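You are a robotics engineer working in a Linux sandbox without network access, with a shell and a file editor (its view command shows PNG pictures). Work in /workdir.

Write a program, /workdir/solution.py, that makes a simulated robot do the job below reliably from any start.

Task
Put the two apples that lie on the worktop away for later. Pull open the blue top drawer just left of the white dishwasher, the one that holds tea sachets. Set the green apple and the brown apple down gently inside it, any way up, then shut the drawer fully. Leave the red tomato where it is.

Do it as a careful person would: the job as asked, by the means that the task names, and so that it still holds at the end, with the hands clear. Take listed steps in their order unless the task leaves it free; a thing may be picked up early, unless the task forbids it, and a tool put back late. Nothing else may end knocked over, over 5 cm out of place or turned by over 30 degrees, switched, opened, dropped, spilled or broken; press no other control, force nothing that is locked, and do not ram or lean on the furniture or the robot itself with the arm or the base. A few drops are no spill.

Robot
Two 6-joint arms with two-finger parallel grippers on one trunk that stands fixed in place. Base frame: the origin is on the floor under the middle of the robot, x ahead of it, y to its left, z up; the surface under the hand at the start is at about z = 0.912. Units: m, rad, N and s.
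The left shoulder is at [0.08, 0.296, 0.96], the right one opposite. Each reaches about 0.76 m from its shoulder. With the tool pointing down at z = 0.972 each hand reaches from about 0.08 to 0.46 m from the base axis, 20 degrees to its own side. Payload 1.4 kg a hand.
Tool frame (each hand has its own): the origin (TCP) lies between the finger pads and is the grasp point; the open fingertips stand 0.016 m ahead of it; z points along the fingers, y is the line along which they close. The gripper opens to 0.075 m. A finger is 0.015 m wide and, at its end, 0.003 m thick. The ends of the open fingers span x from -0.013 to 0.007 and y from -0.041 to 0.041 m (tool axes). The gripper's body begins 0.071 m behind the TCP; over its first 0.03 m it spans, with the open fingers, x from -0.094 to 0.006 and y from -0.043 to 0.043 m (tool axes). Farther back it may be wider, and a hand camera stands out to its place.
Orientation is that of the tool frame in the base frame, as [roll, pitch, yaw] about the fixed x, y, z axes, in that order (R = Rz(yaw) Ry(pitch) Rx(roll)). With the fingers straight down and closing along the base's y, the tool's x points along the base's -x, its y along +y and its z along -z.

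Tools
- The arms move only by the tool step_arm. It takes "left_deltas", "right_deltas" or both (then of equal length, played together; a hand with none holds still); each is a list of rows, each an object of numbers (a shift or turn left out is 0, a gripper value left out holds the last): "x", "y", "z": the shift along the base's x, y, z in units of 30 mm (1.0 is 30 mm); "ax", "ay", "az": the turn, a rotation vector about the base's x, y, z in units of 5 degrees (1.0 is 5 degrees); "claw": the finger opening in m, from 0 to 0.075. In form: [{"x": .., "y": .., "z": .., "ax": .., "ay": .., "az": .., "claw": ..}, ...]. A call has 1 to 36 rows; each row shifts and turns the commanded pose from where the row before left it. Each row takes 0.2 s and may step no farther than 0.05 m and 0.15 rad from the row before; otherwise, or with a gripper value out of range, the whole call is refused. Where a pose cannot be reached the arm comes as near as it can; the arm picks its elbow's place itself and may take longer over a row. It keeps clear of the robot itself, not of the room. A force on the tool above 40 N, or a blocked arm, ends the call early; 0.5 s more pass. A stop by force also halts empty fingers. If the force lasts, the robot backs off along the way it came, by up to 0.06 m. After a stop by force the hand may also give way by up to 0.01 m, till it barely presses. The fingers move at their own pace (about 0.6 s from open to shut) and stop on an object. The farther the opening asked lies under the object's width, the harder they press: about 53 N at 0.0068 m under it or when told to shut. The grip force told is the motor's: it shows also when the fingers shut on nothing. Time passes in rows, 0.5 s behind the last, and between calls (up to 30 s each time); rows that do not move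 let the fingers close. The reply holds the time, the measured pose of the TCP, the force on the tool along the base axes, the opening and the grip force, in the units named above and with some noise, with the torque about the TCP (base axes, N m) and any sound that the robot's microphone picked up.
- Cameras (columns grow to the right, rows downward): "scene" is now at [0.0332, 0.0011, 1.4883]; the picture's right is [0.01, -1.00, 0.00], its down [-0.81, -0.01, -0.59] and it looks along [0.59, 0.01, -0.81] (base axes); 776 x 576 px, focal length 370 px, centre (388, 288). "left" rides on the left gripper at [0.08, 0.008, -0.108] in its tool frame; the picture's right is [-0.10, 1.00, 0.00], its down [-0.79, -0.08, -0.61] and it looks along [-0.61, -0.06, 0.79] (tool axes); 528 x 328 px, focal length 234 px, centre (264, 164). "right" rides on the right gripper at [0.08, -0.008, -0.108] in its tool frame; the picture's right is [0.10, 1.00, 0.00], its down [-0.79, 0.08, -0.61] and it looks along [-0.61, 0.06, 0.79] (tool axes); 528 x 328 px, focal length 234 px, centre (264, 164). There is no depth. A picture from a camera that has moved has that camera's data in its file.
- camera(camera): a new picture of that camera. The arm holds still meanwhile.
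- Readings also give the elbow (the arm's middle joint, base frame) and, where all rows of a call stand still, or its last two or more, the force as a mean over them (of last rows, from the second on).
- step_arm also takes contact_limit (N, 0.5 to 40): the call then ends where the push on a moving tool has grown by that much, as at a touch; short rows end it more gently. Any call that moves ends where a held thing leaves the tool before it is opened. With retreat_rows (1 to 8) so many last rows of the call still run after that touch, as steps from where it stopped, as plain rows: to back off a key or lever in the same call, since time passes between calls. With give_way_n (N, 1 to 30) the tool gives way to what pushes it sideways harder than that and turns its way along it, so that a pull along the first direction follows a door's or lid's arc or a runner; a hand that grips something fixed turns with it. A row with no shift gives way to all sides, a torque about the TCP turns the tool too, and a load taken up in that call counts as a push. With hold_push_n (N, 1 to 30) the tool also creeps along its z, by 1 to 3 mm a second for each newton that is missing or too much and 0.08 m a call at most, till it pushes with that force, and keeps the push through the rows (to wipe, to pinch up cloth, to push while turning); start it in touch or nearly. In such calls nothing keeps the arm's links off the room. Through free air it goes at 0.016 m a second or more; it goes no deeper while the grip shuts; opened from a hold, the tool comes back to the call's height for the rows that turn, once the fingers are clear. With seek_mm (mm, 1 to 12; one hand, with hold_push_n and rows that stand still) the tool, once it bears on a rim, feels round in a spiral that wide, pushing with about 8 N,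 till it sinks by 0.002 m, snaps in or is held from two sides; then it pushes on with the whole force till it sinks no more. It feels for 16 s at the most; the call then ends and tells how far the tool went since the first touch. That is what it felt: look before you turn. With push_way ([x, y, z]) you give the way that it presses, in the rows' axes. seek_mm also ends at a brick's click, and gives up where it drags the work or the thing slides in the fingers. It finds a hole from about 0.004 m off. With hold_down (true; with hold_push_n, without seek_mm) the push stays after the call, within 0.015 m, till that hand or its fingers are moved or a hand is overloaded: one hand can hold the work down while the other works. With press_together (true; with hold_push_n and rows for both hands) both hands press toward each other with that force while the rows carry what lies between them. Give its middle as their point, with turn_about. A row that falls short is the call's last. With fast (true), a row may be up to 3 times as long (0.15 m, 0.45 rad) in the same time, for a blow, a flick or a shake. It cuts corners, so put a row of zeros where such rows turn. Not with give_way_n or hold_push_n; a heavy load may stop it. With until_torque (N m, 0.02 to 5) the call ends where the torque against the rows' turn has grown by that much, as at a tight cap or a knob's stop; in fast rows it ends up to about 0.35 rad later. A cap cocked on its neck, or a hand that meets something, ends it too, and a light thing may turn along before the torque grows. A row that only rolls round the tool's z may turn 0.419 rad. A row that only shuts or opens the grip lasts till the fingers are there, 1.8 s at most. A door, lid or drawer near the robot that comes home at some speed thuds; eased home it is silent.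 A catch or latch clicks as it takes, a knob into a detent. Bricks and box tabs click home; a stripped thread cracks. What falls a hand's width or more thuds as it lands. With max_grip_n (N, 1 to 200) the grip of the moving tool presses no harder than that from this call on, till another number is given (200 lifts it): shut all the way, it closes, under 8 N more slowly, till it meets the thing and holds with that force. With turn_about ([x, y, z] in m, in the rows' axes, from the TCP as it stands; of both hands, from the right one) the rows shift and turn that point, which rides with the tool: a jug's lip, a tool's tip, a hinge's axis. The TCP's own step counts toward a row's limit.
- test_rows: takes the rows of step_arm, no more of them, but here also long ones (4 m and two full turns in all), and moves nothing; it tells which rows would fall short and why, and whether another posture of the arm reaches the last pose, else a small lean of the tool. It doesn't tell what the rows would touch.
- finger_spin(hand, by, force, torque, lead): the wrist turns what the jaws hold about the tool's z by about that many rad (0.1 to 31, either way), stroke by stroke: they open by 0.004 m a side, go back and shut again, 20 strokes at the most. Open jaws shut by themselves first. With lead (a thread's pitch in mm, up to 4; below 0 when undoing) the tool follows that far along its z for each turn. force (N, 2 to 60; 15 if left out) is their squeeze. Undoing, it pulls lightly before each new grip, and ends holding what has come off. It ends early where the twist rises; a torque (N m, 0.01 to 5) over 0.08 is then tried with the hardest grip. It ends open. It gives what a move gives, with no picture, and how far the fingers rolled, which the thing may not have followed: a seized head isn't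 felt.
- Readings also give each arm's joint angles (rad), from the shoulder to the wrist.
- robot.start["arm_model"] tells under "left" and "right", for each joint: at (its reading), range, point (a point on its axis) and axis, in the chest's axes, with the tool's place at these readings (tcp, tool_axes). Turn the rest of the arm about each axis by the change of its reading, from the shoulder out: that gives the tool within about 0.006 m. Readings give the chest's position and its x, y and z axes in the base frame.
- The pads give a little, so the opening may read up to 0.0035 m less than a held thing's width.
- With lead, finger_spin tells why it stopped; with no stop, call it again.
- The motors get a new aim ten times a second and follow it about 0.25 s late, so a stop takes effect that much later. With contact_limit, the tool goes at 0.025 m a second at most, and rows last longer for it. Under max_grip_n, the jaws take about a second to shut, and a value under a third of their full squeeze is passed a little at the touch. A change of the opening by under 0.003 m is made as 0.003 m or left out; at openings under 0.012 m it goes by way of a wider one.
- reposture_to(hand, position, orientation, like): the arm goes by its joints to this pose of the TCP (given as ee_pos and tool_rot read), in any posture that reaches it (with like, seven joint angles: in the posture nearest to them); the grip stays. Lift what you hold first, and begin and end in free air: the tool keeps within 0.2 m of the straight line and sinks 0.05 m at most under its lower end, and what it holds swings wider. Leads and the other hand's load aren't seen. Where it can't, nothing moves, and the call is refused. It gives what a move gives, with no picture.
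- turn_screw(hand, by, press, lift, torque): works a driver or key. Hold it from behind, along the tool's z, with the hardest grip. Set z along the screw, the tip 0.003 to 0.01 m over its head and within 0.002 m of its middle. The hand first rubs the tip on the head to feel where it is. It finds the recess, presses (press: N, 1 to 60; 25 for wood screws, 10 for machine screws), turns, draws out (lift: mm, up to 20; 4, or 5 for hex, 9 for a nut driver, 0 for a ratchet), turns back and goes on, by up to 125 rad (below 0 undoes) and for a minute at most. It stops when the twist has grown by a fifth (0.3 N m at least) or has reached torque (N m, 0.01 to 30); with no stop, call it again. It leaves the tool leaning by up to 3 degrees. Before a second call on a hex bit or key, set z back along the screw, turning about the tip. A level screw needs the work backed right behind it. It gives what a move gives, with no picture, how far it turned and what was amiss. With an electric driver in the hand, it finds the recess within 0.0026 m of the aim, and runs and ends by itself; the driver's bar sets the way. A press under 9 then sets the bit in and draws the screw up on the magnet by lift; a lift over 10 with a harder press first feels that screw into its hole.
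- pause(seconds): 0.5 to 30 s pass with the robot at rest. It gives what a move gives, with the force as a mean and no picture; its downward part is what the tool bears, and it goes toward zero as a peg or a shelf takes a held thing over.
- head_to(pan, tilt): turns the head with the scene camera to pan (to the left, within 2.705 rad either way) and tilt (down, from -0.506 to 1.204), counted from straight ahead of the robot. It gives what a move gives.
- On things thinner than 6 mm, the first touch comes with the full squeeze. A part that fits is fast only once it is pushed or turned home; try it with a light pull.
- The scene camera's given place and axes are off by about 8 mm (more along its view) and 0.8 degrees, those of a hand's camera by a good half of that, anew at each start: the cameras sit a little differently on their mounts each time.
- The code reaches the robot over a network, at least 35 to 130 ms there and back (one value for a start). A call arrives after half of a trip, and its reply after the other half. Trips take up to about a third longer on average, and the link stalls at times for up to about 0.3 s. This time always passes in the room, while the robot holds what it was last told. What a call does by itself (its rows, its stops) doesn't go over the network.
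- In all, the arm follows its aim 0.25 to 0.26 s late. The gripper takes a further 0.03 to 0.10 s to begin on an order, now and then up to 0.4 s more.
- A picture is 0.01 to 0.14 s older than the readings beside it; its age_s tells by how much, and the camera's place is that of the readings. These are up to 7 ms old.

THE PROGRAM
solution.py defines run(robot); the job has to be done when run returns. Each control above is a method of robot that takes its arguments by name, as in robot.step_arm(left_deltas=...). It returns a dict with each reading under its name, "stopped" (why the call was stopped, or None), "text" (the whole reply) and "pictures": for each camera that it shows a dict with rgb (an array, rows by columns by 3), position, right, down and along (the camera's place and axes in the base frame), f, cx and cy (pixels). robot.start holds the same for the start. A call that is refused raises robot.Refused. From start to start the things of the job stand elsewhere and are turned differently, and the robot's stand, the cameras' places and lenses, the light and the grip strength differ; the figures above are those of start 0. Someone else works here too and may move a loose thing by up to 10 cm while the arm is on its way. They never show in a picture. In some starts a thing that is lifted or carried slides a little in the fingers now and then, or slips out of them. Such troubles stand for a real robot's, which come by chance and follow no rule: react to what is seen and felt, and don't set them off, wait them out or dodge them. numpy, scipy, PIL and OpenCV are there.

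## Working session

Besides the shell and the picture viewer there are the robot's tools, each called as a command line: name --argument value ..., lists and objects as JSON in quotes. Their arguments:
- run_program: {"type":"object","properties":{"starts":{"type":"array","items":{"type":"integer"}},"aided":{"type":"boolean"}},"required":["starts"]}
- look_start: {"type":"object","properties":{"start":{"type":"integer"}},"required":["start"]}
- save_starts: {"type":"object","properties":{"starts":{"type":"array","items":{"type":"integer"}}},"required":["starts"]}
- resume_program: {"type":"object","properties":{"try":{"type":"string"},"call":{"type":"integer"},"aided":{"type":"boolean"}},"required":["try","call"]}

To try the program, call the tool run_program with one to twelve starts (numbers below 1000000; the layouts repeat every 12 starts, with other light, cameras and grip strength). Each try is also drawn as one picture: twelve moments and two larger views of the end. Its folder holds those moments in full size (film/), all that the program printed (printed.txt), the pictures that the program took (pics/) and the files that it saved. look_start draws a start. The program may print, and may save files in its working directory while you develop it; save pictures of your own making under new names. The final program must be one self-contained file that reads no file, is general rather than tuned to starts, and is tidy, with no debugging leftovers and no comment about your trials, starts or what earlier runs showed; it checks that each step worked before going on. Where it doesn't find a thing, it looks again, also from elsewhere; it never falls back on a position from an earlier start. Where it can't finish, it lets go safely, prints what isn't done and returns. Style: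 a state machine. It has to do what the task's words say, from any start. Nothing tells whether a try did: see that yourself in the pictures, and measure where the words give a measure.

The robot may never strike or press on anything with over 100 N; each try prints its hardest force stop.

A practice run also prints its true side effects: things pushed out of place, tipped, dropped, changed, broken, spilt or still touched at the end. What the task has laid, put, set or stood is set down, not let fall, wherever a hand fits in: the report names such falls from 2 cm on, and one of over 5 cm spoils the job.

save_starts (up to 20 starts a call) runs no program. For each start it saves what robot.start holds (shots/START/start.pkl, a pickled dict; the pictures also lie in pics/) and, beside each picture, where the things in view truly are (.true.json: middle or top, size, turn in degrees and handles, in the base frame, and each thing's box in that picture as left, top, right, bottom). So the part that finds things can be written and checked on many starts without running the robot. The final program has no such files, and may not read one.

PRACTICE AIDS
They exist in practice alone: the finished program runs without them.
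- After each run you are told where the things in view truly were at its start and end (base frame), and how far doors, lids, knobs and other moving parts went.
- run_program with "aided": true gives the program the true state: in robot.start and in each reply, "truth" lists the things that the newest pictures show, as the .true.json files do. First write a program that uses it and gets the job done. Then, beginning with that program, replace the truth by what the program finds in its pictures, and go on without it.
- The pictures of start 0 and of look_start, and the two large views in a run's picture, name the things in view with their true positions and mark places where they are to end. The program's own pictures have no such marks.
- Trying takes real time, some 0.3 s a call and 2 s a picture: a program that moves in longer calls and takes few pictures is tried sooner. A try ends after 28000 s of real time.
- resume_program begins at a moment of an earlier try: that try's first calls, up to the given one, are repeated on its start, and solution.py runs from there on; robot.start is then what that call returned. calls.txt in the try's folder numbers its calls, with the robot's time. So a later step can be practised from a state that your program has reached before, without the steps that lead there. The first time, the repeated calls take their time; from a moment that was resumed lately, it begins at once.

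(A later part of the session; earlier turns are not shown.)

```bash
cd /workdir; head -c 29000 src/e_job.py
```

```text
# -------------------------------------------------------------------------------------------- moving

class Trouble(Exception):
    """A step did not work."""


JOINT_SPREAD = np.radians([1.2, 1.2, 1.5, 3.0, 2.0, 3.0])  # how far the joints' readings are off, as a rule


class Rig:
    """The robot's arms and cameras. Moves start from the measured pose, so the joints' sag is carried along.

    Poses are corrected for the errors of the joints' readings, as far as the hand cameras have shown them."""

    def __init__(self, robot):
        self.robot, self.readings = robot, robot.start
        self.mounting = {camera: np.zeros(6) for camera in HANDS + ("scene",)}
        self.mounting_fit = {}
        self.joint_errors = {hand: np.zeros(6) for hand in HANDS}
        self.sightings = {hand: [] for hand in HANDS}

    def read_pose(self, hand):
        return (np.array(self.readings[hand + "_ee_pos"]),
                Rotation.from_euler("xyz", self.readings[hand + "_tool_rot"]).as_matrix())

    def joints(self, hand):
        return joints_for(hand, *self.read_pose(hand))[0] + self.joint_errors[hand]

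    def pose(self, hand):
        return links(hand, self.joints(hand))[:2]

    def calibrate(self, hand, seen, known, spread):
        """Refits the joints' errors, with points of known place now seen by the hand. Gives where they then seem to be."""
        tcp, axes = self.pose(hand)
        sighting = self.joints(hand) - self.joint_errors[hand], (seen - tcp) @ axes
        self.sightings[hand].append((sighting, known, spread))

        def place(errors, joints, points):
            origin, frame, _ = links(hand, joints + errors)
            return origin + points @ frame.T

        def misfit(errors):
            return np.concatenate([errors / JOINT_SPREAD] + [((place(errors, *each) - truly) / leeway).ravel()
                                                             for each, truly, leeway in self.sightings[hand]])

        self.joint_errors[hand] = least_squares(misfit, self.joint_errors[hand], loss="soft_l1", f_scale=2).x
        return place(self.joint_errors[hand], *sighting)

    def width(self, hand):
        return self.readings[hand + "_width"]

    def force(self, hand):
        return np.array(self.readings[hand + "_contact_force"])

    def spheres(self, hand):
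        return body(hand, self.joints(hand), self.width(hand))

    def step(self, hand, tcps, axes, **options):
        """Plays the steps between these poses as rows. Returns why the arm stopped early, or None."""
        tcps, axes, _ = links(hand, joints_for(hand, tcps, axes)[0] - self.joint_errors[hand])
        rows = []
        for k in range(len(tcps) - 1):
            values = np.concatenate([(tcps[k + 1] - tcps[k]) / 0.03, np.degrees(turn_between(*axes[k:k + 2])) / 5])
            rows.append(dict(zip(("x", "y", "z", "ax", "ay", "az"), values.tolist())))
        for k in range(0, len(rows), 36):
            self.readings = self.robot.step_arm(**{hand + "_deltas": rows[k:k + 36]}, **options)
            if self.readings["stopped"]:
                return self.readings["stopped"]
        return None

    def straight(self, hand, tcp, axes=None, pace=0.015, **options):
        """Moves in a straight line, `pace` a row."""
        start, start_axes = self.pose(hand)
        twist = np.zeros(3) if axes is None else turn_between(start_axes, axes)
        count = int(max(norm(tcp - start) / pace, norm(twist) / 0.08)) + 1
        parts = np.linspace(0, 1, count + 1)[:, None]
        return self.step(hand, start + parts * (tcp - start), turn(parts * twist) @ start_axes, **options)

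    def shift(self, hand, by, **options):
        return self.straight(hand, self.pose(hand)[0] + by, **options)

    def reach(self, hand, tcp, axes, within=0.004, **options):
        """Moves in a straight line through free air, and then makes up for the joints' friction."""
        for _ in range(4):
            stopped = self.straight(hand, tcp, axes, **options)
            if stopped:
                raise Trouble(f"the {hand} arm was stopped: {stopped}")
            off = norm(self.pose(hand)[0] - tcp)
            if off < within:
                break
            if off > 0.045:
                raise Trouble(f"the {hand} arm fell short")

    def follow(self, hand, path, pace):
        """Follows a path in the joints, `pace` a row."""
        tcps, axes, _ = links(hand, path)
        turns = Rotation.from_matrix(axes[1:] @ np.swapaxes(axes[:-1], 1, 2)).magnitude()
        rows = np.maximum(norm(np.diff(tcps, axis=0), axis=-1) / pace, turns / 0.11)
        clock = np.concatenate([[0], np.cumsum(rows + 1e-6)])
        ticks = np.linspace(0, clock[-1], int(clock[-1]) + 2)
        tcps, axes, _ = links(hand, np.stack([np.interp(ticks, clock, joint) for joint in path.T], -1))
        stopped = self.step(hand, tcps, axes)
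        if stopped:
            raise Trouble(f"the {hand} arm was stopped: {stopped}")

    def claw(self, hand, width, **options):
        for _ in range(3):
            self.readings = self.robot.step_arm(**{hand + "_deltas": [{"claw": width}]}, **options)
            if not self.readings["stopped"]:
                return
        raise Trouble(f"the {hand} fingers were stopped: {self.readings['stopped']}")

    def head_to(self, pan, tilt):
        self.readings = self.robot.head_to(pan=float(pan), tilt=float(tilt))

    def head_picture(self):
        """A new picture of the head camera that knows what the arms hide."""
        picture = Picture(self.robot.camera(camera="scene")["pictures"]["scene"])
        picture.screen = tuple(np.concatenate(part) for part in zip(*map(self.spheres, HANDS)))
        picture.remount(self.mounting["scene"])
        return picture

    def hand_picture(self, hand):
        """A new picture of a hand's camera, whose mounting is first tried on the fingers in it."""
        picture = Picture(self.robot.camera(camera=hand)["pictures"][hand])
        (read_tcp, read_axes), (tcp, axes) = self.read_pose(hand), self.pose(hand)
        twist = axes @ read_axes.T
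        picture.position, picture.axes = tcp + twist @ (picture.position - read_tcp), twist @ picture.axes
        error, fit = hand_mounting(picture, tcp, axes, self.width(hand))
        fingers = hand, self.width(hand) > 0.05
        if fit > self.mounting_fit.get(fingers, 0.6):
            self.mounting[hand], self.mounting_fit[fingers] = error, fit
        picture.remount(self.mounting[hand])
        return picture


# ------------------------------------------------------------------------------------------- the job

HEAD = np.array([0.03, 0.0, 1.49])
SURVEY_VIEWS = (((0.6, 1.05), (0.0, 0.7), (-0.6, 1.05)), ((-0.3, 0.85), (0.3, 0.85), (0.0, 1.15)))
APPLE_GRIP, HANDLE_GRIP = 30, 200  # N; the second is as hard as the fingers can
LEAST_APPLE_WIDTH, LEAST_BAR_WIDTH, MOST_BAR_WIDTH = 0.045, 0.003, 0.017
ROOMY, TIGHT = 0.007, -0.004  # merits: good enough, and the least that is tried
SHUT = 0.002
TRIES = {"open": 5, "green apple": 9, "brown apple": 9, "shut": 5}
MOST_SETBACKS = 30


class Job:
    """The state machine: each state is a method that takes one step and returns the next state.

    survey -> look -> decide, and from there one of
        take_handle -> pull_drawer -> look
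        choose_hand -> pick -> carry -> set_down -> look
        take_handle -> push_drawer -> look
        clear_away -> report
    A step that does not work leads to recover, and from there back to look or carry."""

    def __init__(self, robot):
        self.rig = Rig(robot)
        self.kitchen = self.pull = self.gaze = None
        self.tries = dict.fromkeys(TRIES, 0)
        self.task = None
        # The drawer: how far it is open, where the hand on its handle aims, and how far off that hand reads.
        self.opening, self.aim, self.handle_offset = 0.0, 0.0, np.zeros(3)
        self.on_handle = False
        self.shut_view = self.open_view = None
        # The fruit: middles on the worktop, and those in the drawer as they lie with it shut.
        self.fruit, self.stowed = {}, {}
        # The hand at work, and what it does with an apple.
        self.hand = self.source = self.goal = self.pick_axes = self.put_axes = None
        self.holding = self.into_drawer = False
        self.carry_setbacks = 0

    def run(self):
        state, setbacks = self.survey, 0
        while state is not None:
            try:
                state = state()
            except (Trouble, self.rig.robot.Refused, ValueError, cv2.error) as trouble:
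                print(f"{state.__name__}: {trouble}")
                setbacks += 1
                if state in (self.survey, self.clear_away):
                    state = self.report
                else:
                    state = self.recover if setbacks < MOST_SETBACKS else self.clear_away

    # ---- what the states share

    def space(self, hand, without=None, other_arm=True):
        middles = {**self.fruit, **{name: middle - self.opening * self.kitchen.inward
                                    for name, middle in self.stowed.items()}}
        balls = [np.append(middle, APPLE_RADIUS) for name, middle in middles.items() if name != without]
        if other_arm:
            spheres = np.column_stack(self.rig.spheres(other(hand)))
            balls += [*spheres[:len(ARM_RADII)], *(spheres[len(ARM_RADII)::2] + [0, 0, 0, 0.015])]
        return Space(hand, self.kitchen, self.opening, balls)

    def travel(self, space, goal):
        path = route(space, self.rig.joints(space.hand), goal, self.rig.width(space.hand))
        if path is None:
            raise Trouble(f"there is no clear way for the {space.hand} arm")
        self.rig.follow(space.hand, path, 0.035)

    def park(self, hand):
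        """Takes an arm out of the head camera's view of the worktop and the drawer."""
        if self.on_handle and hand == self.pull.hand:
            return
        space = self.space(hand)
        space.boxes["fruit"] = (WORKTOP_EDGE, 0.6, -0.8, 0.0, 0.9, WORKTOP + 0.07)
        worktop = grid(np.arange(0.05, 0.4, 0.08), np.arange(-0.75, -0.1, 0.08), [WORKTOP])
        drawer = grid(np.linspace(-self.opening, FRONT, 5), np.linspace(-FRONT_HALF, FRONT_HALF, 9), [HANDLE[2]])
        joints = self.rig.joints(hand)
        goal = rest_joints(space, joints, HEAD, self.kitchen.to_base(np.hstack([worktop, drawer]).T))
        if norm(goal - joints) > 0.1:
            self.travel(space, goal)

    def note_opening(self, picture):
        gap = drawer_gap(picture, self.shut_view, self.kitchen)
        opening = drawer_opening(picture, self.kitchen) if gap is None else gap
        if opening is not None:
            self.handle_offset = self.handle_offset + (opening - self.opening) * self.kitchen.inward * self.on_handle
            self.opening = opening

    def take_in(self, picture):
        """Notes where the head camera sees the drawer and the fruit."""
        self.note_opening(picture)
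        self.fruit.update(fruit_on_worktop(picture, self.kitchen))
        if self.open_view is not None:
            for name, middle in apples_in_drawer(picture, self.opening, *self.open_view, self.kitchen).items():
                self.stowed[name] = middle + self.opening * self.kitchen.inward
        elif self.opening > self.pull.length - 0.03:
            self.open_view = picture, self.opening
        self.stowed = {name: middle for name, middle in self.stowed.items() if name not in self.fruit}

    def unseen(self):
        return [name for name in APPLES if name not in self.fruit and name not in self.stowed]

    def slide(self, aim, pace):
        """Moves the aim of the hand on the handle along the runners. Returns how far the drawer went."""
        hand, before = self.pull.hand, self.opening
        aims = np.linspace(self.aim, aim, int(abs(aim - self.aim) / pace - 1e-6) + 2)
        stopped = self.rig.step(hand, *map(np.array, zip(*map(self.pull.pose, aims))))
        self.aim = aim
        self.opening += (self.pull.pose(before)[0] + self.handle_offset - self.rig.pose(hand)[0]) @ self.kitchen.inward
        if stopped or self.rig.width(hand) < LEAST_BAR_WIDTH:
            raise Trouble(stopped or "the handle slipped from the fingers")
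        return abs(self.opening - before)

    def pull_to(self, opening):
        while self.opening < opening - 0.006:
            if self.aim > self.opening + 0.06:
                raise Trouble("the drawer does not come")
            self.slide(self.aim + min(0.05, opening - self.opening), 0.01)

    def let_go_of_handle(self):
        hand = self.pull.hand
        tcp, axes = self.rig.pose(hand)
        self.on_handle = False
        self.rig.claw(hand, BAR_OPEN)
        self.handle_offset = tcp - self.pull.pose(self.opening)[0]
        unhooking = 0.15 * self.pull.side * axes[:, 1]
        self.rig.reach(hand, tcp + HANDLE_BACK_OFF * (unhooking - axes[:, 2]), axes, within=0.008, pace=0.008)

    def sight_handle(self):
        """Corrects the arm by where its camera sees the drawer's front. Returns whether it does see it."""
        hand, handle = self.pull.hand, self.kitchen.to_base(HANDLE - [self.opening, 0, 0])
        seen = front_seen(self.rig.hand_picture(hand), self.kitchen, (*self.rig.pose(hand), self.rig.width(hand)), handle)
        if seen is not None:
            cross = 0.12 * np.array([UP, -UP, self.kitchen.leftward, -self.kitchen.leftward])
            points = self.rig.calibrate(hand, handle + seen[0] + cross @ turn(seen[1]).T, handle + cross, 0.005)
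            self.handle_offset = points.mean(0) - handle
        return seen is not None

    def sight_apple(self, expected, leeway):
        seen = apple_near(self.rig.hand_picture(self.hand), self.kitchen, self.task, expected, leeway)
        if seen is None or norm(seen - expected) > leeway:
            raise Trouble(f"the {self.task} is not where it was")
        return seen

    def first_sight_of_apple(self):
        """Looks with hand and head at once, and corrects the arm: only in height if the head's view is blocked."""
        seen = self.sight_apple(self.fruit[self.task], 0.045)
        fruit = fruit_on_worktop(self.rig.head_picture(), self.kitchen)
        self.fruit.update(fruit)
        sideways = 0.004 if self.task in fruit else 1.0
        seen = self.rig.calibrate(self.hand, seen, self.fruit[self.task], [sideways, sideways, 0.0025])
        self.fruit[self.task] = np.append(seen[:2], WORKTOP + APPLE_MIDDLE)
        return seen

    def check_grip(self):
        if self.rig.width(self.hand) < LEAST_APPLE_WIDTH:
            raise Trouble(f"the {self.task} is not in the fingers")

    def lower_and_release(self, most):
        """Lowers the held apple in short steps till the hand sinks no more, then eases off and opens."""
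        hand = self.hand
        heights, forces = [self.rig.pose(hand)[0][2]], [self.rig.force(hand)[2]]
        while True:
            stopped = self.rig.shift(hand, -0.005 * UP)
            self.check_grip()
            heights.append(self.rig.pose(hand)[0][2])
            forces.append(self.rig.force(hand)[2])
            stalled = len(heights) > 3 and heights[-4] - heights[-1] < 0.004
            borne = len(heights) > 2 and heights[-3] - heights[-1] < 0.004 and forces[-1] - min(forces) > 12
            if stopped or stalled or borne:
                break
            if heights[0] - heights[-1] > most:
                raise Trouble(f"nothing bears the {self.task}")
        self.rig.shift(hand, 0.008 * UP)
        self.rig.claw(hand, OPEN)
        self.holding = False

    # ---- the states

    def survey(self):
        """Finds the kitchen, and plans the pull."""
        pictures = []
        for views in SURVEY_VIEWS:
            for view in views:
                self.rig.head_to(*view)
                pictures.append(self.rig.head_picture())
            kitchen, error, share = find_kitchen(pictures)
            if share > 0.6:
                break
        else:
            raise Trouble("the kitchen was not recognised")
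        self.pull = max((Pull(Space(hand, kitchen, None, [])) for hand in HANDS), key=lambda pull: pull.length)
        if self.pull.length < 0.14:
            raise Trouble("neither arm can pull the drawer far enough")
        self.kitchen, self.rig.mounting["scene"] = kitchen, error
        way = kitchen.to_base([0.05, -0.3, WORKTOP]) - HEAD
        self.gaze = np.array([np.arctan2(way[1], way[0]), np.arctan2(-way[2], np.hypot(*way[:2]))])
        self.rig.head_to(*self.gaze)
        return self.look

    def look(self):
        """Clears the view and looks; for an apple that does not show, again with the head turned."""
        for hand in HANDS:
            self.park(hand)
        picture = self.rig.head_picture()
        self.shut_view = self.shut_view or picture
        self.fruit = {}
        self.take_in(picture)
        if self.unseen():
            for aside in ((-0.45, 0.1), (0.45, 0.1), (0.0, -0.2)):
                if self.unseen():
                    self.rig.head_to(*(self.gaze + aside))
                    self.take_in(self.rig.head_picture())
            self.rig.head_to(*self.gaze)
        return self.decide

    def decide(self):
        """Takes up the first step of the job that is not done and has tries left."""
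        waiting = [name for name in APPLES if name in self.fruit and self.tries[name] < TRIES[name]]
        may_pull = self.tries["open"] < TRIES["open"]
        if waiting and self.opening < self.pull.length - 0.03 and may_pull:
            self.task, state = "open", self.pull_drawer if self.on_handle else self.take_handle
        elif waiting and self.opening > 0.14:
            self.task, state = waiting[0], self.choose_hand
        elif self.opening > SHUT and self.tries["shut"] < TRIES["shut"]:
            self.task, state = "shut", self.push_drawer if self.on_handle else self.take_handle
        else:
            return self.clear_away
        self.tries[self.task] += 1
        return state

    def take_handle(self):
        """Closes in on the handle in stages, with a look by the hand's camera at each, and grips it."""
        hand = self.hand = self.pull.hand
        tcp, axes = self.pull.pose(self.opening)
        ahead = axes[:, 2]
        backs = (HANDLE_STAND_OFF, HANDLE_BACK_OFF) if self.opening < 0.01 else (HANDLE_BACK_OFF,)
        self.rig.claw(hand, BAR_OPEN)
        self.travel(self.space(hand), joints_for(hand, tcp + self.handle_offset - backs[0] * ahead, axes)[0])
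        for back in backs:
            self.rig.reach(hand, tcp + self.handle_offset - back * ahead, axes)
            for aside in (0.015 * axes[:, 1], -0.03 * axes[:, 1], None):
                if self.sight_handle() or self.rig.sightings[hand]:
                    break
                if aside is None:
                    raise Trouble("the handle is not seen")
                self.rig.shift(hand, aside)
        self.rig.reach(hand, tcp + self.handle_offset - 0.03 * ahead, axes, within=0.002)
        stopped = self.rig.shift(hand, 0.03 * ahead, pace=0.005)
        if stopped:
            raise Trouble(f"the fingers did not get round the handle: {stopped}")
        self.rig.claw(hand, 0.0, max_grip_n=HANDLE_GRIP)
        if not LEAST_BAR_WIDTH < self.rig.width(hand) < MOST_BAR_WIDTH:
            raise Trouble("the fingers missed the handle")
        self.on_handle, self.aim = True, self.opening
        self.handle_offset = self.rig.pose(hand)[0] - tcp
        return self.pull_drawer if self.task == "open" else self.push_drawer

    def pull_drawer(self):
        """Pulls the drawer out; shortly before the end the head camera tells how far it has come."""
        self.hand = self.pull.hand
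        self.pull_to(self.pull.length - 0.04)
        self.note_opening(self.rig.head_picture())
        self.pull_to(self.pull.length)
        self.slide((self.aim + self.opening) / 2, 0.01)
        return self.look

    def choose_hand(self):
        """Chooses the hand for the apple. Where no hand serves both ends, one sets it down within the other's reach."""
        spaces = {hand: self.space(hand, self.task, other_arm=False) for hand in HANDS}
        last = not any(name in self.fruit for name in APPLES if name != self.task)
        picks = {hand: pick_merits(spaces[hand], self.fruit[self.task])[1].max() for hand in HANDS}
        spots = {hand: drawer_spot(spaces[hand], self.opening, last) for hand in HANDS}
        busy = self.pull.hand if self.on_handle else None
        options = [(min(picks[hand], spots[hand][1], 0.015) - 0.004 * (hand == busy), hand, spots[hand][0], True)
                   for hand in HANDS]
        if max(option[0] for option in options) < ROOMY:
            for giver, taker in (HANDS, HANDS[::-1]):
                if picks[taker] < ROOMY and min(picks[giver], spots[taker][1]) > TIGHT:
                    spot, merit = relay_spot(spaces[giver], spaces[taker])
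                    options.append((min(merit, spots[taker][1], 0.015) - 0.008, giver, spot, False))
        merit, self.hand, self.goal, self.into_drawer = max(options, key=lambda option: option[0])
        if merit < TIGHT:
            raise Trouble(f"no hand has room to take the {self.task} to the drawer")
        if self.hand == busy:
            self.let_go_of_handle()
            self.park(self.hand)
        return self.pick

    def pick(self):
        """Closes in on the apple in stages, with a look by the hand's camera at each, and lifts it."""
        hand, middle = self.hand, self.fruit[self.task]
        space = self.space(hand, self.task)
        grips, merits = pick_merits(space, middle)
        puts, later = put_merits(space, self.goal)
        later = (np.minimum(later, 0.025) - (0.015 if self.into_drawer else 0.3) * tilt_between(grips, puts)).max(1)
        best = (np.minimum(merits, 0.03) + later - 0.01 * grips[:, 2, 2]).argmax()
        axes = grips[best]
        offset, (far, *nearer) = axes @ HELD, stand_offs(axes)
        self.rig.claw(hand, OPEN)
        self.travel(self.space(hand), joints_for(hand, middle - offset + far, axes)[0])
        self.rig.reach(hand, middle - offset + far, axes, within=0.008)
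        middle = self.first_sight_of_apple()
        merit = pick_merits(self.space(hand, self.task), self.fruit[self.task], axes[None])[1][0]
        if merit < min(merits[best] - 0.008, ROOMY):
            raise Trouble(f"there is no longer room for that grip on the {self.task}")
        for back in nearer:
            self.rig.reach(hand, middle - offset + back, axes, within=0.001 + 0.05 * norm(back))
            middle = self.sight_apple(middle, 0.005 + 0.35 * norm(back))
        self.rig.reach(hand, middle - offset, axes, pace=0.008)
        self.rig.claw(hand, 0.0, max_grip_n=APPLE_GRIP)
        self.check_grip()
        self.holding, self.carry_setbacks, self.source = True, 0, self.fruit.pop(self.task)
        tcp, self.pick_axes = self.rig.pose(hand)
        self.rig.reach(hand, tcp + 0.035 * lifting_way(axes), axes, within=0.008, pace=0.01)
        self.check_grip()
        return self.carry

    def carry(self):
        """Carries the apple low over the worktop, and leaves that only beside the drawer."""
        hand, start = self.hand, self.rig.joints(self.hand)
        seen = fruit_on_worktop(self.rig.head_picture(), self.kitchen)
        self.fruit.update({name: middle for name, middle in seen.items() if name != self.task})
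        space = self.space(hand)
        puts, merits = put_merits(space, self.goal)
        merits -= (0.008 if self.into_drawer else 0.3) * tilt_between(self.pick_axes[None], puts)[0]
        if not np.isfinite(merits.max()):
            raise Trouble("the place is out of reach")
        axes = self.put_axes = puts[merits.argmax()]
        hover = self.goal - axes @ HELD + hover_length(self.goal) * lifting_way(axes)
        stops = [start, joints_for(hand, hover, axes)[0]]
        if self.into_drawer and self.kitchen.from_base(self.rig.pose(hand)[0])[1] < -INSIDE_HALF:
            corner = self.kitchen.to_base([0.04, -0.1, WORKTOP + APPLE_MIDDLE + 0.03])
            grips = apple_grips(hand, corner)
            merits = space.merit(corner - grips @ HELD, grips, [0], OPEN, held=HELD_BALL, resting=True)
            joints = joints_for(hand, corner - grips @ HELD, grips)[0]
            detour = norm(joints - stops[0], axis=-1) + norm(joints - stops[1], axis=-1)
            if merits.max() > ROOMY:
                stops.insert(1, joints[(np.minimum(merits, 0.025) - 0.02 * detour).argmax()])
        legs = [route(space, first, second, OPEN, HELD_BALL) for first, second in zip(stops, stops[1:])]
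        if any(leg is None for leg in legs):
            raise Trouble(f"there is no clear way for the {self.task}")
        self.rig.follow(hand, np.vstack(legs), 0.02)
        self.rig.reach(hand, hover, axes, within=0.008)
        self.check_grip()
        return self.set_down

    def set_down(self):
        hand, axes = self.hand, self.put_axes
        tcp, way = self.goal - axes @ HELD, lifting_way(axes)
        self.rig.reach(hand, tcp + 0.025 * way, axes, within=0.006, pace=0.012)
        self.rig.shift(hand, -0.012 * way, pace=0.006)
        self.lower_and_release(0.05)
        left_at = self.rig.pose(hand)[0]
        if self.into_drawer:
            self.stowed[self.task] = self.goal + self.opening * self.kitchen.inward
        else:
            self.fruit[self.task] = self.goal
        self.rig.shift(hand, 0.015 * UP, pace=0.008)
        self.rig.reach(hand, left_at + 0.06 * way, axes, within=0.01, pace=0.01)
        self.rig.reach(hand, tcp + max(hover_length(self.goal), 0.07) * way, axes, within=0.02)
        return self.look

    def push_drawer(self):
        """Eases the drawer home, presses it there, and lets go."""
        hand = self.hand = self.pull.hand
        while self.opening > 0.03:
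            if self.aim < self.opening - 0.06:
                raise Trouble("the drawer does not go in")
            self.slide(self.aim - min(0.06, self.opening - 0.025), 0.012)
        sliding = -self.rig.force(hand) @ self.kitchen.inward
        press = min(max(sliding + 8, 12 + 8 * self.tries["shut"]), 33)
        while self.aim > -0.07:
            went = self.slide(self.aim - max(0.004, min(self.opening - 0.008, 0.012)), 0.004)
            if went < 0.0015 and -self.rig.force(hand) @ self.kitchen.inward > press:
                break
        self.slide(max(self.aim, self.opening - 0.012), 0.01)
        self.let_go_of_handle()
        return self.look

    def recover(self):
        """Brings the hand at work back into the clear. An apple that it cannot deliver goes back to where it was."""
        hand = self.hand
        if hand is None:
            return self.look
        tcp, axes = self.rig.pose(hand)
        self.holding = self.holding and self.rig.width(hand) > LEAST_APPLE_WIDTH
        if self.holding:
            self.carry_setbacks += 1
            if self.carry_setbacks > 5:
                return self.clear_away
            if self.carry_setbacks > 2:
                self.goal, self.into_drawer = self.source, False
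            self.rig.straight(hand, tcp + hover_length(tcp) * lifting_way(axes))
            return self.carry
        if self.on_handle and hand == self.pull.hand:
            self.let_go_of_handle()
            return self.look
        by_handle = hand == self.pull.hand and norm(tcp - self.pull.pose(self.opening)[0]) < 0.06
        self.rig.claw(hand, BAR_OPEN if by_handle and self.rig.width(hand) < LEAST_APPLE_WIDTH else OPEN)
        ways = np.array([-axes[:, 2], lifting_way(axes), unit(UP - axes[:, 2]), 0 * UP])
        merits = self.space(hand).merit(tcp + 0.05 * ways, np.array([axes] * len(ways)), [0], self.rig.width(hand))
        self.rig.straight(hand, tcp + 0.05 * ways[merits.argmax()], pace=0.01)
        return self.look

    def clear_away(self):
        """Lets go of whatever is still held, an apple only where the worktop or the drawer is under it."""
        if self.holding:
            d, l, _ = self.kitchen.from_base(self.rig.pose(self.hand)[0])
            in_drawer = INSIDE_FRONT - self.opening + 0.03 < d < -0.02 and abs(l) < INSIDE_HALF - 0.03
            if not (in_drawer or d > WORKTOP_EDGE + 0.03):
                raise Trouble(f"the {self.task} is kept in the hand, as it would fall from here")
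            self.lower_and_release(0.25)
            self.rig.shift(self.hand, 0.07 * UP)
        if self.on_handle:
            self.let_go_of_handle()
        for hand in HANDS:
            self.park(hand)
        return self.report

    def report(self):
        undone = [f"the {name} is not in the drawer" for name in APPLES if name not in self.stowed]
        undone += ["the drawer is not shut"] * bool(self.opening > SHUT)
        print("not done: " + "; ".join(undone) if undone else "done: both apples are in the shut drawer")


def run(robot):
    Job(robot).run()
```

```bash
cd /workdir; cat src/b_vision.py
```

```text
# ------------------------------------------------------------------------------------------ pictures

class Picture:
    """A camera picture with the place and axes (columns: right, down, along) it was taken from."""

    def __init__(self, shot):
        self.rgb = cv2.GaussianBlur(np.asarray(shot["rgb"], np.float32), (0, 0), 0.8)
        self.position = np.array(shot["position"], float)
        self.axes = Rotation.from_matrix(np.array([shot["right"], shot["down"], shot["along"]]).T).as_matrix()
        self.focal, self.centre = shot["f"], np.array([shot["cx"], shot["cy"]]) - 0.5
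        self.size = np.array(self.rgb.shape[1::-1])
        self.screen = (np.zeros((0, 3)), np.zeros(0))

    def pose(self, error=None):
        """The camera's place and axes, with a mounting error (shift and turn in its own axes) allowed for."""
        if error is None:
            return self.position, self.axes
        return self.position + self.axes @ error[:3], self.axes @ turn(error[3:6])

    def remount(self, error):
        self.position, self.axes = self.pose(error)

    def project(self, points, error=None):
        position, axes = self.pose(error)
        local = (points - position) @ axes
        return self.centre + self.focal * local[..., :2] / np.maximum(local[..., 2:], 1e-3)

    def ray(self, pixels):
        flat = (pixels - self.centre) / self.focal
        return unit(np.concatenate([flat, np.ones(flat.shape[:-1] + (1,))], -1) @ self.axes.T)

    def inside(self, pixels, border=2):
        return ((pixels >= border) & (pixels < self.size - 1 - border)).all(-1)

    def shows(self, points):
        """Which points lie in the picture and are not hidden by the robot's arms."""
        middles, radii = self.screen
        return self.inside(self.project(points)) & ~screened(self.position, points, middles, radii + 0.008)

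    def warmth(self):
        """About -0.5 on blue paint, 0.1 on grey and white, 0.5 on wood."""
        red, blue = self.rgb[..., 0], self.rgb[..., 2]
        return (red - blue) / (red + blue + 12)

    def brightness(self):
        return np.log(self.rgb.mean(-1) + 8)

    def colours(self):
        return np.log(self.rgb + 8)


def screened(eye, points, middles, radii):
    """Which points the spheres hide from the eye."""
    ways, far = unit(points - eye), norm(points - eye, axis=-1, keepdims=True)
    along = ways @ (middles - eye).T
    across = ((middles - eye) ** 2).sum(-1) - along ** 2
    return ((across < radii ** 2) & (along > 0) & (along < far)).any(-1)


def sample(image, pixels):
    if image.ndim == 3:
        return np.stack([sample(image[..., k], pixels) for k in range(image.shape[2])], -1)
    return map_coordinates(image, [pixels[..., 1], pixels[..., 0]], order=1, mode="nearest")


def line(first, last, count):
    return np.linspace(np.array(first, float), np.array(last, float), count)


def rise_across(image, pixels, normals):
    """How much an image rises along the normals; of a colour image, how much it changes either way."""
    along = normals[..., ::-1] * [1, -1]
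    rise = sum(sample(image, pixels + 1.5 * normals + k * along) - sample(image, pixels - 1.5 * normals + k * along)
               for k in (-2, 0, 2)) / 3
    return norm(rise, axis=-1) if image.ndim == 3 else rise


def steepest(image, pixels, normals, reach):
    """Where the image rises most along each normal, within `reach` pixels, and by how much."""
    steps = np.arange(-reach, reach + 0.01, 0.25)
    rise = rise_across(image, pixels[:, None] + steps[:, None] * normals[:, None], normals[:, None])
    best = rise.argmax(1)
    inner = (best > 0) & (best < len(steps) - 1)
    return pixels + steps[best, None] * normals, rise.max(1) * inner


def curve_normals(pixels):
    return unit(np.gradient(pixels, axis=-2) + 1e-9)[..., ::-1] * [1, -1]


def tolerant(misfit):
    """Misfits reshaped so that a least-squares fit pays little heed to the large ones."""
    return np.sign(misfit) * np.sqrt(np.log1p(misfit ** 2))


# ------------------------------------------------------------------------------- finding the kitchen

# Patches of even colour (from, to, kind), for the rough search.
PATCHES = (
    ((0.024, -0.75, WORKTOP), (0.024, 0.3, WORKTOP), "wood"),
    ((0.016, -0.75, 0.895), (0.016, 0.3, 0.895), "wood"),
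    ((0.07, -0.75, WORKTOP), (0.07, 0.2, WORKTOP), "pale"),
    ((0.53, -0.75, WORKTOP), (0.2, 0.0, WORKTOP), "pale"),
    ((0.02, -0.22, 0.82), (0.02, -0.22, 0.3), "pale"),
    ((0.02, -0.74, 0.82), (0.02, -0.74, 0.3), "pale"),
    ((0.02, -0.22, 0.82), (0.02, -0.74, 0.82), "pale"),
    ((FRONT, -0.11, 0.8), (FRONT, -0.11, 0.3), "blue"),
    ((FRONT, -0.11, 0.8), (FRONT, 0.35, 0.8), "blue"),
    ((FRONT, -0.86, 0.65), (FRONT, -0.86, 0.3), "blue"),
    ((-0.4, 0.045, 0.6), (-0.4, 0.045, 1.3), "blue"),
    ((0.6, -0.43, 0.95), (0.6, -0.25, 0.95), "wood"),
)

# Straight edges: from, to, a way across the edge, and what rises that way. The kitchen's, then the robot's.
KITCHEN_EDGES = (
    ((0.032, -0.74, WORKTOP), (0.032, -0.2, WORKTOP), (-1, 0, 0), "warmth"),
    ((0.032, -0.2, WORKTOP), (0.032, 0.3, WORKTOP), (-1, 0, 0), "warmth"),
    ((0.018, -0.72, 0.874), (0.018, -0.24, 0.874), (0, 0, 1), "warmth"),
    ((0.0256, -0.1774, 0.2), (0.0256, -0.1774, 0.72), (0, 1, 0), "warmth"),
    ((0.038, -0.14, 0.35), (0.038, -0.14, 0.82), (0, -1, 0), "warmth"),
    ((0.595, -0.44, WORKTOP), (0.595, -0.28, WORKTOP), (1, 0, 0), "warmth"),
    ((0.601, -0.76, WORKTOP), (0.601, -0.48, WORKTOP), (-1, 0, 0), "brightness"),
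    ((0.6, -0.465, 0.925), (0.6, -0.465, 1.0), (0, 1, 0), "warmth"),
    ((-0.362, 0.041, 0.7), (-0.362, 0.041, 1.4), (1, 0, 0), "warmth"),
    ((0.2844, -0.4, 1.2575), (0.2844, 0.3, 1.2575), (0, 0, -1), "warmth"),
)
ROBOT_EDGES = (
    ((0.162, -0.38, 0.8626), (0.162, 0.38, 0.8626), (1, 0, 0), "brightness"),
    ((-0.076, -0.4, 0.87), (-0.076, -0.12, 0.87), (-1, 0, 0), "warmth"),
    ((-0.076, 0.12, 0.87), (-0.076, 0.4, 0.87), (-1, 0, 0), "brightness"),
    ((-0.06, 0.423, 0.872), (0.14, 0.423, 0.872), (0, 1, 0), "brightness"),
)
MOUNTING_SPREAD = np.array([0.004, 0.004, 0.008, 0.009, 0.009, 0.009])


def rough_kitchen(pictures):
    """Tries every heading and place of the kitchen and keeps the one whose colours fit best."""
    headings = degrees(-180, 179, 2.5)
    best = None
    maps = []
    for picture in pictures:
        warmth = cv2.blur(picture.warmth(), (5, 5))
        bright = picture.brightness() - np.median(picture.brightness())
        wood, blue = np.clip((warmth - 0.22) / 0.15, 0, 1), np.clip((-0.12 - warmth) / 0.15, 0, 1)
        pale = (1 - wood) * (1 - blue) * np.clip((bright + 0.3) / 0.3, 0, 1)
        maps.append({"wood": wood - 0.3, "blue": blue - 0.3, "pale": pale - 0.3})
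    for stage in range(2):
        if best is None:
            tries = np.stack(grid(headings[abs(headings) < 2], np.arange(0.25, 0.75, 0.025),
                                  np.arange(-0.7, 0.9, 0.05)), -1)
        else:
            tries = best + np.stack(grid(degrees(-4, 4, 1), np.arange(-0.04, 0.041, 0.008),
                                         np.arange(-0.08, 0.081, 0.01)), -1)
        cos, sin = np.cos(tries[:, :1]), np.sin(tries[:, :1])
        score = np.zeros(len(tries))
        for first, last, kind in PATCHES:
            d, l, z = line(first, last, 7).T
            d, l = d + tries[:, 1:2], l + tries[:, 2:3]
            points = np.stack([cos * d - sin * l, sin * d + cos * l, z + 0 * d], -1)
            for picture, kinds in zip(pictures, maps):
                pixels = picture.project(points)
                seen = picture.inside(pixels)
                column, row = (pixels * seen[..., None]).astype(int).transpose(2, 0, 1)
                score += (kinds[kind][row, column] * seen).sum(1)
        best = tries[score.argmax()]
    return Kitchen(*(turn(best[0] * UP)[:2, :2] @ best[1:]), best[0])


def edge_points(kitchen):
    """For each known edge: points on it in the base frame, the way across it, and what rises that way."""
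    for first, last, across, rising in KITCHEN_EDGES:
        yield kitchen.to_base(line(first, last, 14)), kitchen.axes @ across, rising
    for first, last, across, rising in ROBOT_EDGES:
        yield line(first, last, 14), np.array(across, float), rising


def edge_normals(picture, points, across, error=None):
    """Pixels of points along a straight edge, and the unit normals that point to the side of `across`."""
    pixels = picture.project(points, error)
    normals = curve_normals(pixels)
    side = ((picture.project(points + 0.001 * across, error) - pixels) * normals).sum(-1, keepdims=True)
    return pixels, normals * np.sign(side)


def find_kitchen(pictures):
    """Fits the kitchen's place and the head camera's mounting error to the edges in the pictures.

    Returns the kitchen, the error and the share of the visible edge points that agree with the fit."""
    rough = rough_kitchen(pictures)
    guess = np.array([0, 0, 0, 0, 0, 0, rough.origin[0], rough.origin[1], rough.heading])
    images = [{"warmth": p.warmth(), "brightness": 0.5 * p.brightness()} for p in pictures]
    for reach in (14, 8, 4, 3):
        matches, visible = [], 0
        for index, (points, across, rising) in enumerate(edge_points(Kitchen(*guess[6:]))):
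            for picture, image in zip(pictures, images):
                pixels, normals = edge_normals(picture, points, across, guess)
                found, rise = steepest(image[rising], pixels, normals, reach)
                shown = picture.shows(points) & picture.inside(pixels, 5)
                good = shown & (rise > 0.08)
                visible += shown.sum() * (index < len(KITCHEN_EDGES))
                matches.append((index, picture, good, found[good], normals[good]))

        def misfit(values):
            edges = [points for points, _, _ in edge_points(Kitchen(*values[6:]))]
            return [((picture.project(edges[index][good], values) - found) * normals).sum(-1)
                    for index, picture, good, found, normals in matches]

        def cost(values):
            off = np.concatenate(misfit(values)) / (reach / 5)
            return np.concatenate([tolerant(off), 2 * values[:6] / MOUNTING_SPREAD])

        guess = least_squares(cost, guess, x_scale=0.01, max_nfev=25).x
    agreeing = sum((abs(off) < 1.5).sum() for off, match in zip(misfit(guess), matches) if match[0] < len(KITCHEN_EDGES))
    return Kitchen(*guess[6:]), guess[:6], agreeing / max(visible, 150)
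```

```bash
cd /workdir; cat src/c_things.py
```

```text
# ------------------------------------------------------------------- a hand camera's mounting error

# The two outline curves of a finger as its hand's camera sees them (tool frame, y counted from the pad).
FINGER_OUTLINE = (
    ((-0.0092, 0.0, 0.012), (-0.0156, 0.0, 0.005), (-0.0249, 0.0, -0.008), (-0.0325, 0.0, -0.02)),
    ((0.006, 0.0023, 0.012), (0.006, 0.0042, 0.002), (0.006, 0.0068, -0.012), (0.006, 0.0125, -0.026)),
)


def finger_curves(width):
    """The four outline curves of a hand's fingers in its tool frame."""
    curves = np.array([np.vstack([line(a, b, 6)[:-1] for a, b in zip(corners, corners[1:])])
                       for corners in FINGER_OUTLINE]) + [0, width / 2, 0]
    return np.vstack([curves, curves * [1, -1, 1]])


def hand_mounting(picture, tcp, axes, width):
    """Fits a hand camera's mounting error to the outline of the fingers; also gives the share that fits."""
    curves = tcp + finger_curves(width) @ axes.T
    image = picture.colours()
    across = np.arange(-0.009, 0.0091, 0.001)
    shifts = np.stack(grid(across, across, np.arange(-0.012, 0.0121, 0.003)), -1)
    pixels = picture.project(curves - (shifts @ picture.axes.T)[:, None, None])
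    rise = rise_across(image, pixels, curve_normals(pixels))
    error = np.concatenate([shifts[np.tanh(rise / 0.3).mean((1, 2)).argmax()], np.zeros(3)])
    for reach in (3, 2):
        pixels = picture.project(curves, error)
        normals = curve_normals(pixels).reshape(-1, 2)
        found, rise = steepest(image, pixels.reshape(-1, 2), normals, reach)
        good = rise > 0.1

        def misfit(values):
            return ((picture.project(curves.reshape(-1, 3), values) - found) * normals).sum(-1)[good]

        error = least_squares(lambda v: np.concatenate([tolerant(misfit(v) * 4 / reach), 2.5 * v / MOUNTING_SPREAD]),
                              error, x_scale=0.01, max_nfev=25).x
    return error, (abs(misfit(error)) < 0.8).sum() / len(good)


# ------------------------------------------------------------------------------------- finding fruit

APPLES = ("green apple", "brown apple")
TOMATO = "tomato"
# For each fruit: the range of its log(red / green) against the worktop's, its radius and its middle's height.
FRUIT = {
    "green apple": (-0.45, 0.03, APPLE_RADIUS, APPLE_MIDDLE),
    "brown apple": (0.08, 0.6, APPLE_RADIUS, APPLE_MIDDLE),
    TOMATO: (0.7, 4.0, 0.025, 0.021),
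}
BARE_WORKTOP = (0.036, 0.59, -0.79, 0.25)


def balanced(picture, kitchen):
    """The picture's colours divided by the colour of the bare worktop."""
    d, l = grid(np.arange(0.06, 0.5, 0.015), np.arange(-0.75, -0.05, 0.015))
    points = kitchen.to_base(np.stack([d, l, WORKTOP + 0 * d], -1))
    points = points[picture.shows(points)]
    if len(points) < 30:
        return (picture.rgb + 6) / (picture.rgb.mean() + 6)
    seen = sample(picture.rgb, picture.project(points)) + 6
    hue = np.median(seen / seen.mean(-1, keepdims=True), 0)
    return (picture.rgb + 6) / (hue * np.median(seen.mean(-1)))


def fruit_likeness(colours, name):
    """1 where a pixel has the fruit's colour, 0 where it has not."""
    red, green, blue = np.moveaxis(np.log(colours), -1, 0)
    low, high = FRUIT[name][:2]
    hue = np.clip(np.minimum(red - green - low, high - red + green) / 0.08 + 0.5, 0, 1)
    return hue * np.clip(((red + green) / 2 - blue - 0.2) / 0.2, 0, 1)


def rim_points(picture, middles, radius, count):
    """Points round the outlines that balls with these middles have in the picture."""
    ways = middles - picture.position
    far = norm(ways, axis=-1, keepdims=True)
    first = unit(np.cross(picture.axes[:, 1], ways))
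    second = np.cross(unit(ways), first)
    angles = np.arange(count)[:, None] * 2 * np.pi / count
    rim = np.cos(angles) * first[..., None, :] + np.sin(angles) * second[..., None, :]
    return middles[..., None, :] + rim * (radius / np.sqrt(1 - (radius / far) ** 2))[..., None]


def mean_on_circle(picture, image, middles, radius, count):
    pixels = picture.project(rim_points(picture, middles, radius, count))
    return (sample(image, pixels) * picture.inside(pixels, 0)).mean(-1)


def disc_mean(picture, image, middles, radius):
    return (mean_on_circle(picture, image, middles, 0.4 * radius, 6)
            + 2 * mean_on_circle(picture, image, middles, 0.8 * radius, 12)) / 3


def outline_strength(picture, image, middles):
    """How much of an apple's outline (up to 1) shows as an edge round each of the middles."""
    pixels = picture.project(rim_points(picture, middles, APPLE_RADIUS, 24))
    rise = rise_across(image, pixels, unit(pixels.mean(-2, keepdims=True) - pixels))
    return np.tanh(rise / 0.25).mean(-1)


def best_disc(picture, likeness, middles, radius):
    """Which of the middles best has the colour inside its outline and not round it, and how well (up to 1)."""
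    score = disc_mean(picture, likeness, middles, radius) - mean_on_circle(picture, likeness, middles, 1.2 * radius, 16)
    return middles[score.argmax()], score.max()


def fit_outline(picture, colours, start, height_spread):
    """Fits an apple to the outline near `start`; also gives the share of the outline that fits.

    An apple is a ball but for its flat top, which is left out."""
    red, green, blue = np.moveaxis(np.log(colours + 0.05), -1, 0)
    image = np.stack([red - green, (red + green) / 2 - blue, 0.4 * green], -1)
    middle = start
    for part in (0.2, 0.1, 0.06):
        rim = rim_points(picture, middle, APPLE_RADIUS, 72)
        pixels = picture.project(rim[rim[:, 2] < middle[2] + 0.023])
        inward = picture.project(middle) - pixels
        size = norm(inward, axis=-1).mean()
        found, rise = steepest(image, pixels, unit(inward), max(part * size, 2))
        rays = picture.ray(found[(rise > 0.06) & picture.inside(found)])

        def misfit(place):
            return norm(np.cross(place - picture.position, rays), axis=-1) - APPLE_RADIUS

        middle = least_squares(lambda v: np.append(tolerant(misfit(v) / (0.012 * part)), (v - start) / [
            0.03, 0.03, height_spread]), middle, x_scale=0.01, max_nfev=25).x
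    return middle, (abs(misfit(middle)) < max(0.0012, APPLE_RADIUS / size)).sum() / len(pixels)


def fruit_on_worktop(picture, kitchen):
    """The middles (base frame) of the fruit that the head camera sees on the worktop."""
    colours = balanced(picture, kitchen)
    rays = picture.ray(np.stack(np.meshgrid(*map(np.arange, picture.size)), -1))
    far = (WORKTOP - picture.position[2]) / np.minimum(rays[..., 2:], -1e-3)
    ground = kitchen.from_base(picture.position + far * rays)
    bare = box_distance(ground, BARE_WORKTOP + (0.0, 2.0)) < 0
    d, l = grid(np.arange(0.02, 0.52, 0.006), np.arange(-0.8, 0.1, 0.006))
    found = {}
    for name, (_, _, radius, height) in FRUIT.items():
        middles = np.stack([d, l, WORKTOP + height + 0 * d], -1)
        free = np.min([box_distance(middles, FURNITURE[part]) for part in ("microwave", "toaster")], 0) > 0.025
        middle, score = best_disc(picture, fruit_likeness(colours, name) * bare, kitchen.to_base(middles[free]), radius)
        if score > 0.5:
            found[name] = middle if name == TOMATO else fit_outline(picture, colours, middle, 0.0003)[0]
    return found


def apples_in_drawer(picture, opening, first_picture, first_opening, kitchen):
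    """The middles of the apples that have come into the drawer since the first picture of it."""
    d, l = grid(np.arange(INSIDE_FRONT - opening + 0.026, 0.03, 0.003), np.arange(-0.081, 0.082, 0.003))
    if not len(d):
        return {}
    middles = kitchen.to_base(np.stack([d, l, INSIDE_FLOOR + APPLE_MIDDLE + 0 * d], -1))
    corners = kitchen.to_base(np.stack(grid([0.05, 0.3], [-0.1, 0.1], [INSIDE_FLOOR]), -1))
    warp = cv2.getPerspectiveTransform(np.float32(first_picture.project(corners - first_opening * kitchen.inward)),
                                       np.float32(picture.project(corners - opening * kitchen.inward)))
    image = picture.colours()
    change = image - cv2.warpPerspective(first_picture.colours(), warp, image.shape[1::-1])
    change = np.clip((norm(change - np.median(change, (0, 1)), axis=-1) - 0.15) / 0.25, 0, 1)
    colours, outline = balanced(picture, kitchen), outline_strength(picture, image, middles)
    found = {}
    apples_in_drawer.score = []
    for name in APPLES:
        likeness = change * fruit_likeness(colours, name)
        score = outline * (disc_mean(picture, likeness, middles, APPLE_RADIUS)
                           - 0.7 * mean_on_circle(picture, likeness, middles, 1.25 * APPLE_RADIUS, 16))
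        apples_in_drawer.score.append(round(float(score.max()), 2))
        if score.max() > 0.55:
            found[name] = middles[score.argmax()]
    return found


def apple_near(picture, kitchen, name, expected, reach):
    """The middle of the apple that a hand's camera sees within `reach` of where it is expected, or None."""
    colours = balanced(picture, kitchen)
    across = np.linspace(-reach, reach, 41)
    middles = expected + np.stack(grid(across, across, np.array([-0.4, 0.0, 0.4]) * reach), -1)
    middles = middles[picture.inside(picture.project(middles)) & (norm(middles - picture.position, axis=-1) > 0.08)]
    if not len(middles):
        return None
    rough, score = best_disc(picture, fruit_likeness(colours, name), middles, APPLE_RADIUS)
    if score < 0.35:
        return None
    middle, share = max((fit_outline(picture, colours, picture.position + (rough - picture.position) * scale, 0.012)
                         for scale in (0.93, 1.0, 1.07)), key=lambda fit: fit[1])
    apple_near.score = (score, share)
    return middle if share > 0.4 else None


# -------------------------------------------------------------------------------- finding the drawer

def bar_points(l):
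    """Points on the middle line of the handle's wavy bar, from the handle's middle, in the kitchen's axes."""
    part = np.asarray(l) / BAR_HALF
    return np.stack([0.0044 * part ** 2, l, 0.0153 * part - 0.0167 * part ** 3], -1)


def front_marks(across):
    """Pairs of points astride the outlines of the handle and the drawer's front, counted from the handle's middle.

    Also gives which pairs belong to the bar, to the front's top and to its other edges, as weights."""
    bar, ends = bar_points(np.linspace(-0.048, 0.048, 11)), np.repeat([-1, 1], 2)
    pairs = [(bar, bar + side * 0.008 * across) for side in (-1, 1)]
    pairs.append([bar_points(ends * (BAR_HALF + beyond)) for beyond in (-0.004, 0.004)])
    top, side = FRONT_TOP - 0.0035, FRONT_HALF - 0.001
    for first, last, count, way in (((FRONT + 0.01, -0.1, top), (FRONT + 0.01, 0.1, top), 12, across),
                                    ((FRONT, -side, FRONT_BOTTOM), (FRONT, side, FRONT_BOTTOM), 8, -across),
                                    ((FRONT, -side, 0.74), (FRONT, -side, 0.82), 4, np.array([0, -1, 0]))):
        edge = line(first, last, count) - HANDLE
        pairs.append((edge + 0.003 * way, edge - 0.003 * way))
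    parts = np.eye(3)[np.repeat([0, 0, 0, 1, 2, 2], [len(pair[0]) for pair in pairs])]
    return np.concatenate(pairs, 1), parts / parts.sum(0)


def finger_mask(picture, tcp, axes, width):
    """1 where the hand's own fingers are in its camera's picture."""
    mask = np.zeros(picture.rgb.shape[:2], np.uint8)
    spheres = hand_spheres(width)
    for side in (-1, 1):
        outer = spheres[(side * spheres[:, 1] > 0) & (spheres[:, 2] > -0.07), :3]
        corners = np.vstack([outer + [0, side * 0.003, 0.002], outer * [1, 0, 1] + [0, side * (width / 2 - 0.001), 0]])
        cv2.fillConvexPoly(mask, cv2.convexHull(np.int32(picture.project(tcp + corners @ axes.T))), 1)
    return mask


def front_seen(picture, kitchen, hand, handle):
    """The shift and the turn about `handle` that bring the drawer's front to where a hand's camera sees it, or None.

    `hand` holds the TCP, the tool axes and the opening of the fingers. The search takes the arm's readings to be
    off mostly by a turn of the wrist."""
    warmth = picture.warmth()
    image = np.stack([np.clip((warmth - np.percentile(warmth, 12) - 0.1) / 0.3, 0, 1), picture.brightness()], -1)
    hidden = finger_mask(picture, *hand)
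    tcp, (_, closing, ahead) = hand[0], hand[1].T
    marks, parts = front_marks(np.sign(closing[2]) * closing @ kitchen.axes)
    spread = np.diag([0.009] * 3 + [0.06] * 3)
    spread[3:, :3] = np.cross(spread[3:, 3:], handle - tcp + 0.24 * ahead)
    random = np.random.default_rng(0)
    tries = 1.2 * random.standard_normal((12000, 6))
    for blur in np.geomspace(4, 1, 20):
        shifts, turns = np.hsplit(tries @ spread, 2)
        pixels = picture.project(handle + shifts[:, None, None] + marks @ (kitchen.axes.T @ turn(-turns))[:, None])
        shown = (picture.inside(pixels) & (sample(hidden, pixels) == 0)).all(1)
        values = sample(cv2.GaussianBlur(image, (0, 0), blur), pixels)
        warmer, brighter = np.moveaxis(values[:, 0] - values[:, 1], -1, 0)
        bar, top, rest = (np.where(shown, np.tanh(1.5 * warmer + 0.7 * abs(brighter)), 0.25) @ parts).T
        fit = 0.4 * bar + 0.2 * top + 0.2 * rest + 0.2 * np.minimum(bar, top)
        order = (0.003 * (tries ** 2).sum(-1) - fit).argsort()[:int(40 * blur)]
        best = tries[order]
        parents = best[random.integers(len(best), size=(3, 1500))]
        tries = parents[0] + 0.5 * (parents[1] - parents[2]) + 0.02 * blur * random.standard_normal((1500, 6))
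    front_seen.score = np.round([x[order].mean() for x in (fit, bar, top, rest)], 2)
    return np.split(best.mean(0) @ spread, 2) if fit[order].mean() > 0.55 else None


def drawer_opening(picture, kitchen):
    """How far the drawer stands open in a picture of the head camera, or None if it is not seen."""
    image = picture.warmth()
    openings = np.arange(-0.01, 0.35, 0.001)
    pulled = -openings[:, None, None] * kitchen.inward
    back = FRONT + 0.015
    score = 0
    for first, last, across, least in (
            ((FRONT, -0.13, FRONT_BOTTOM), (FRONT, 0.13, FRONT_BOTTOM), -UP, -1),
            ((back, -FRONT_HALF, 0.735), (back, -FRONT_HALF, 0.82), kitchen.inward, -1),
            ((back, -0.11, FRONT_TOP), (back, 0.11, FRONT_TOP), kitchen.inward, 0.02)):
        points = kitchen.to_base(line(first, last, 16)) + pulled
        rise = rise_across(image, *edge_normals(picture, points, across))
        score = score + (np.tanh(rise / 0.4) * picture.shows(points)).mean(1) * (openings > least)
    drawer_opening.score = score.max()
    return openings[score.argmax()] if score.max() > 0.5 else None


def drawer_gap(picture, shut_picture, kitchen):
    """How far the handle stands out from its place in the picture of the shut drawer; None if not within 0.03."""
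    l, z = grid(np.arange(-0.06, 0.061, 0.002), np.arange(-0.014, 0.0141, 0.002))
    patch = kitchen.to_base(HANDLE + np.stack([0.004 + 0 * l, l, z], -1))
    patch = patch[picture.shows(patch) & shut_picture.shows(patch)]
    if len(patch) < len(l) / 3:
        return None

    def pattern(source, points):
        image = source.colours()
        values = sample(image - cv2.GaussianBlur(image, (0, 0), 4), source.project(points))
        return unit((values - values.mean(-2, keepdims=True)).reshape(values.shape[:-2] + (-1,)))

    gaps = np.arange(-0.005, 0.03, 0.0005)
    likeness = pattern(picture, patch - gaps[:, None, None] * kitchen.inward) @ pattern(shut_picture, patch)
    drawer_gap.score = likeness.max()
    return gaps[likeness.argmax()] if likeness.max() > 0.62 else None
```

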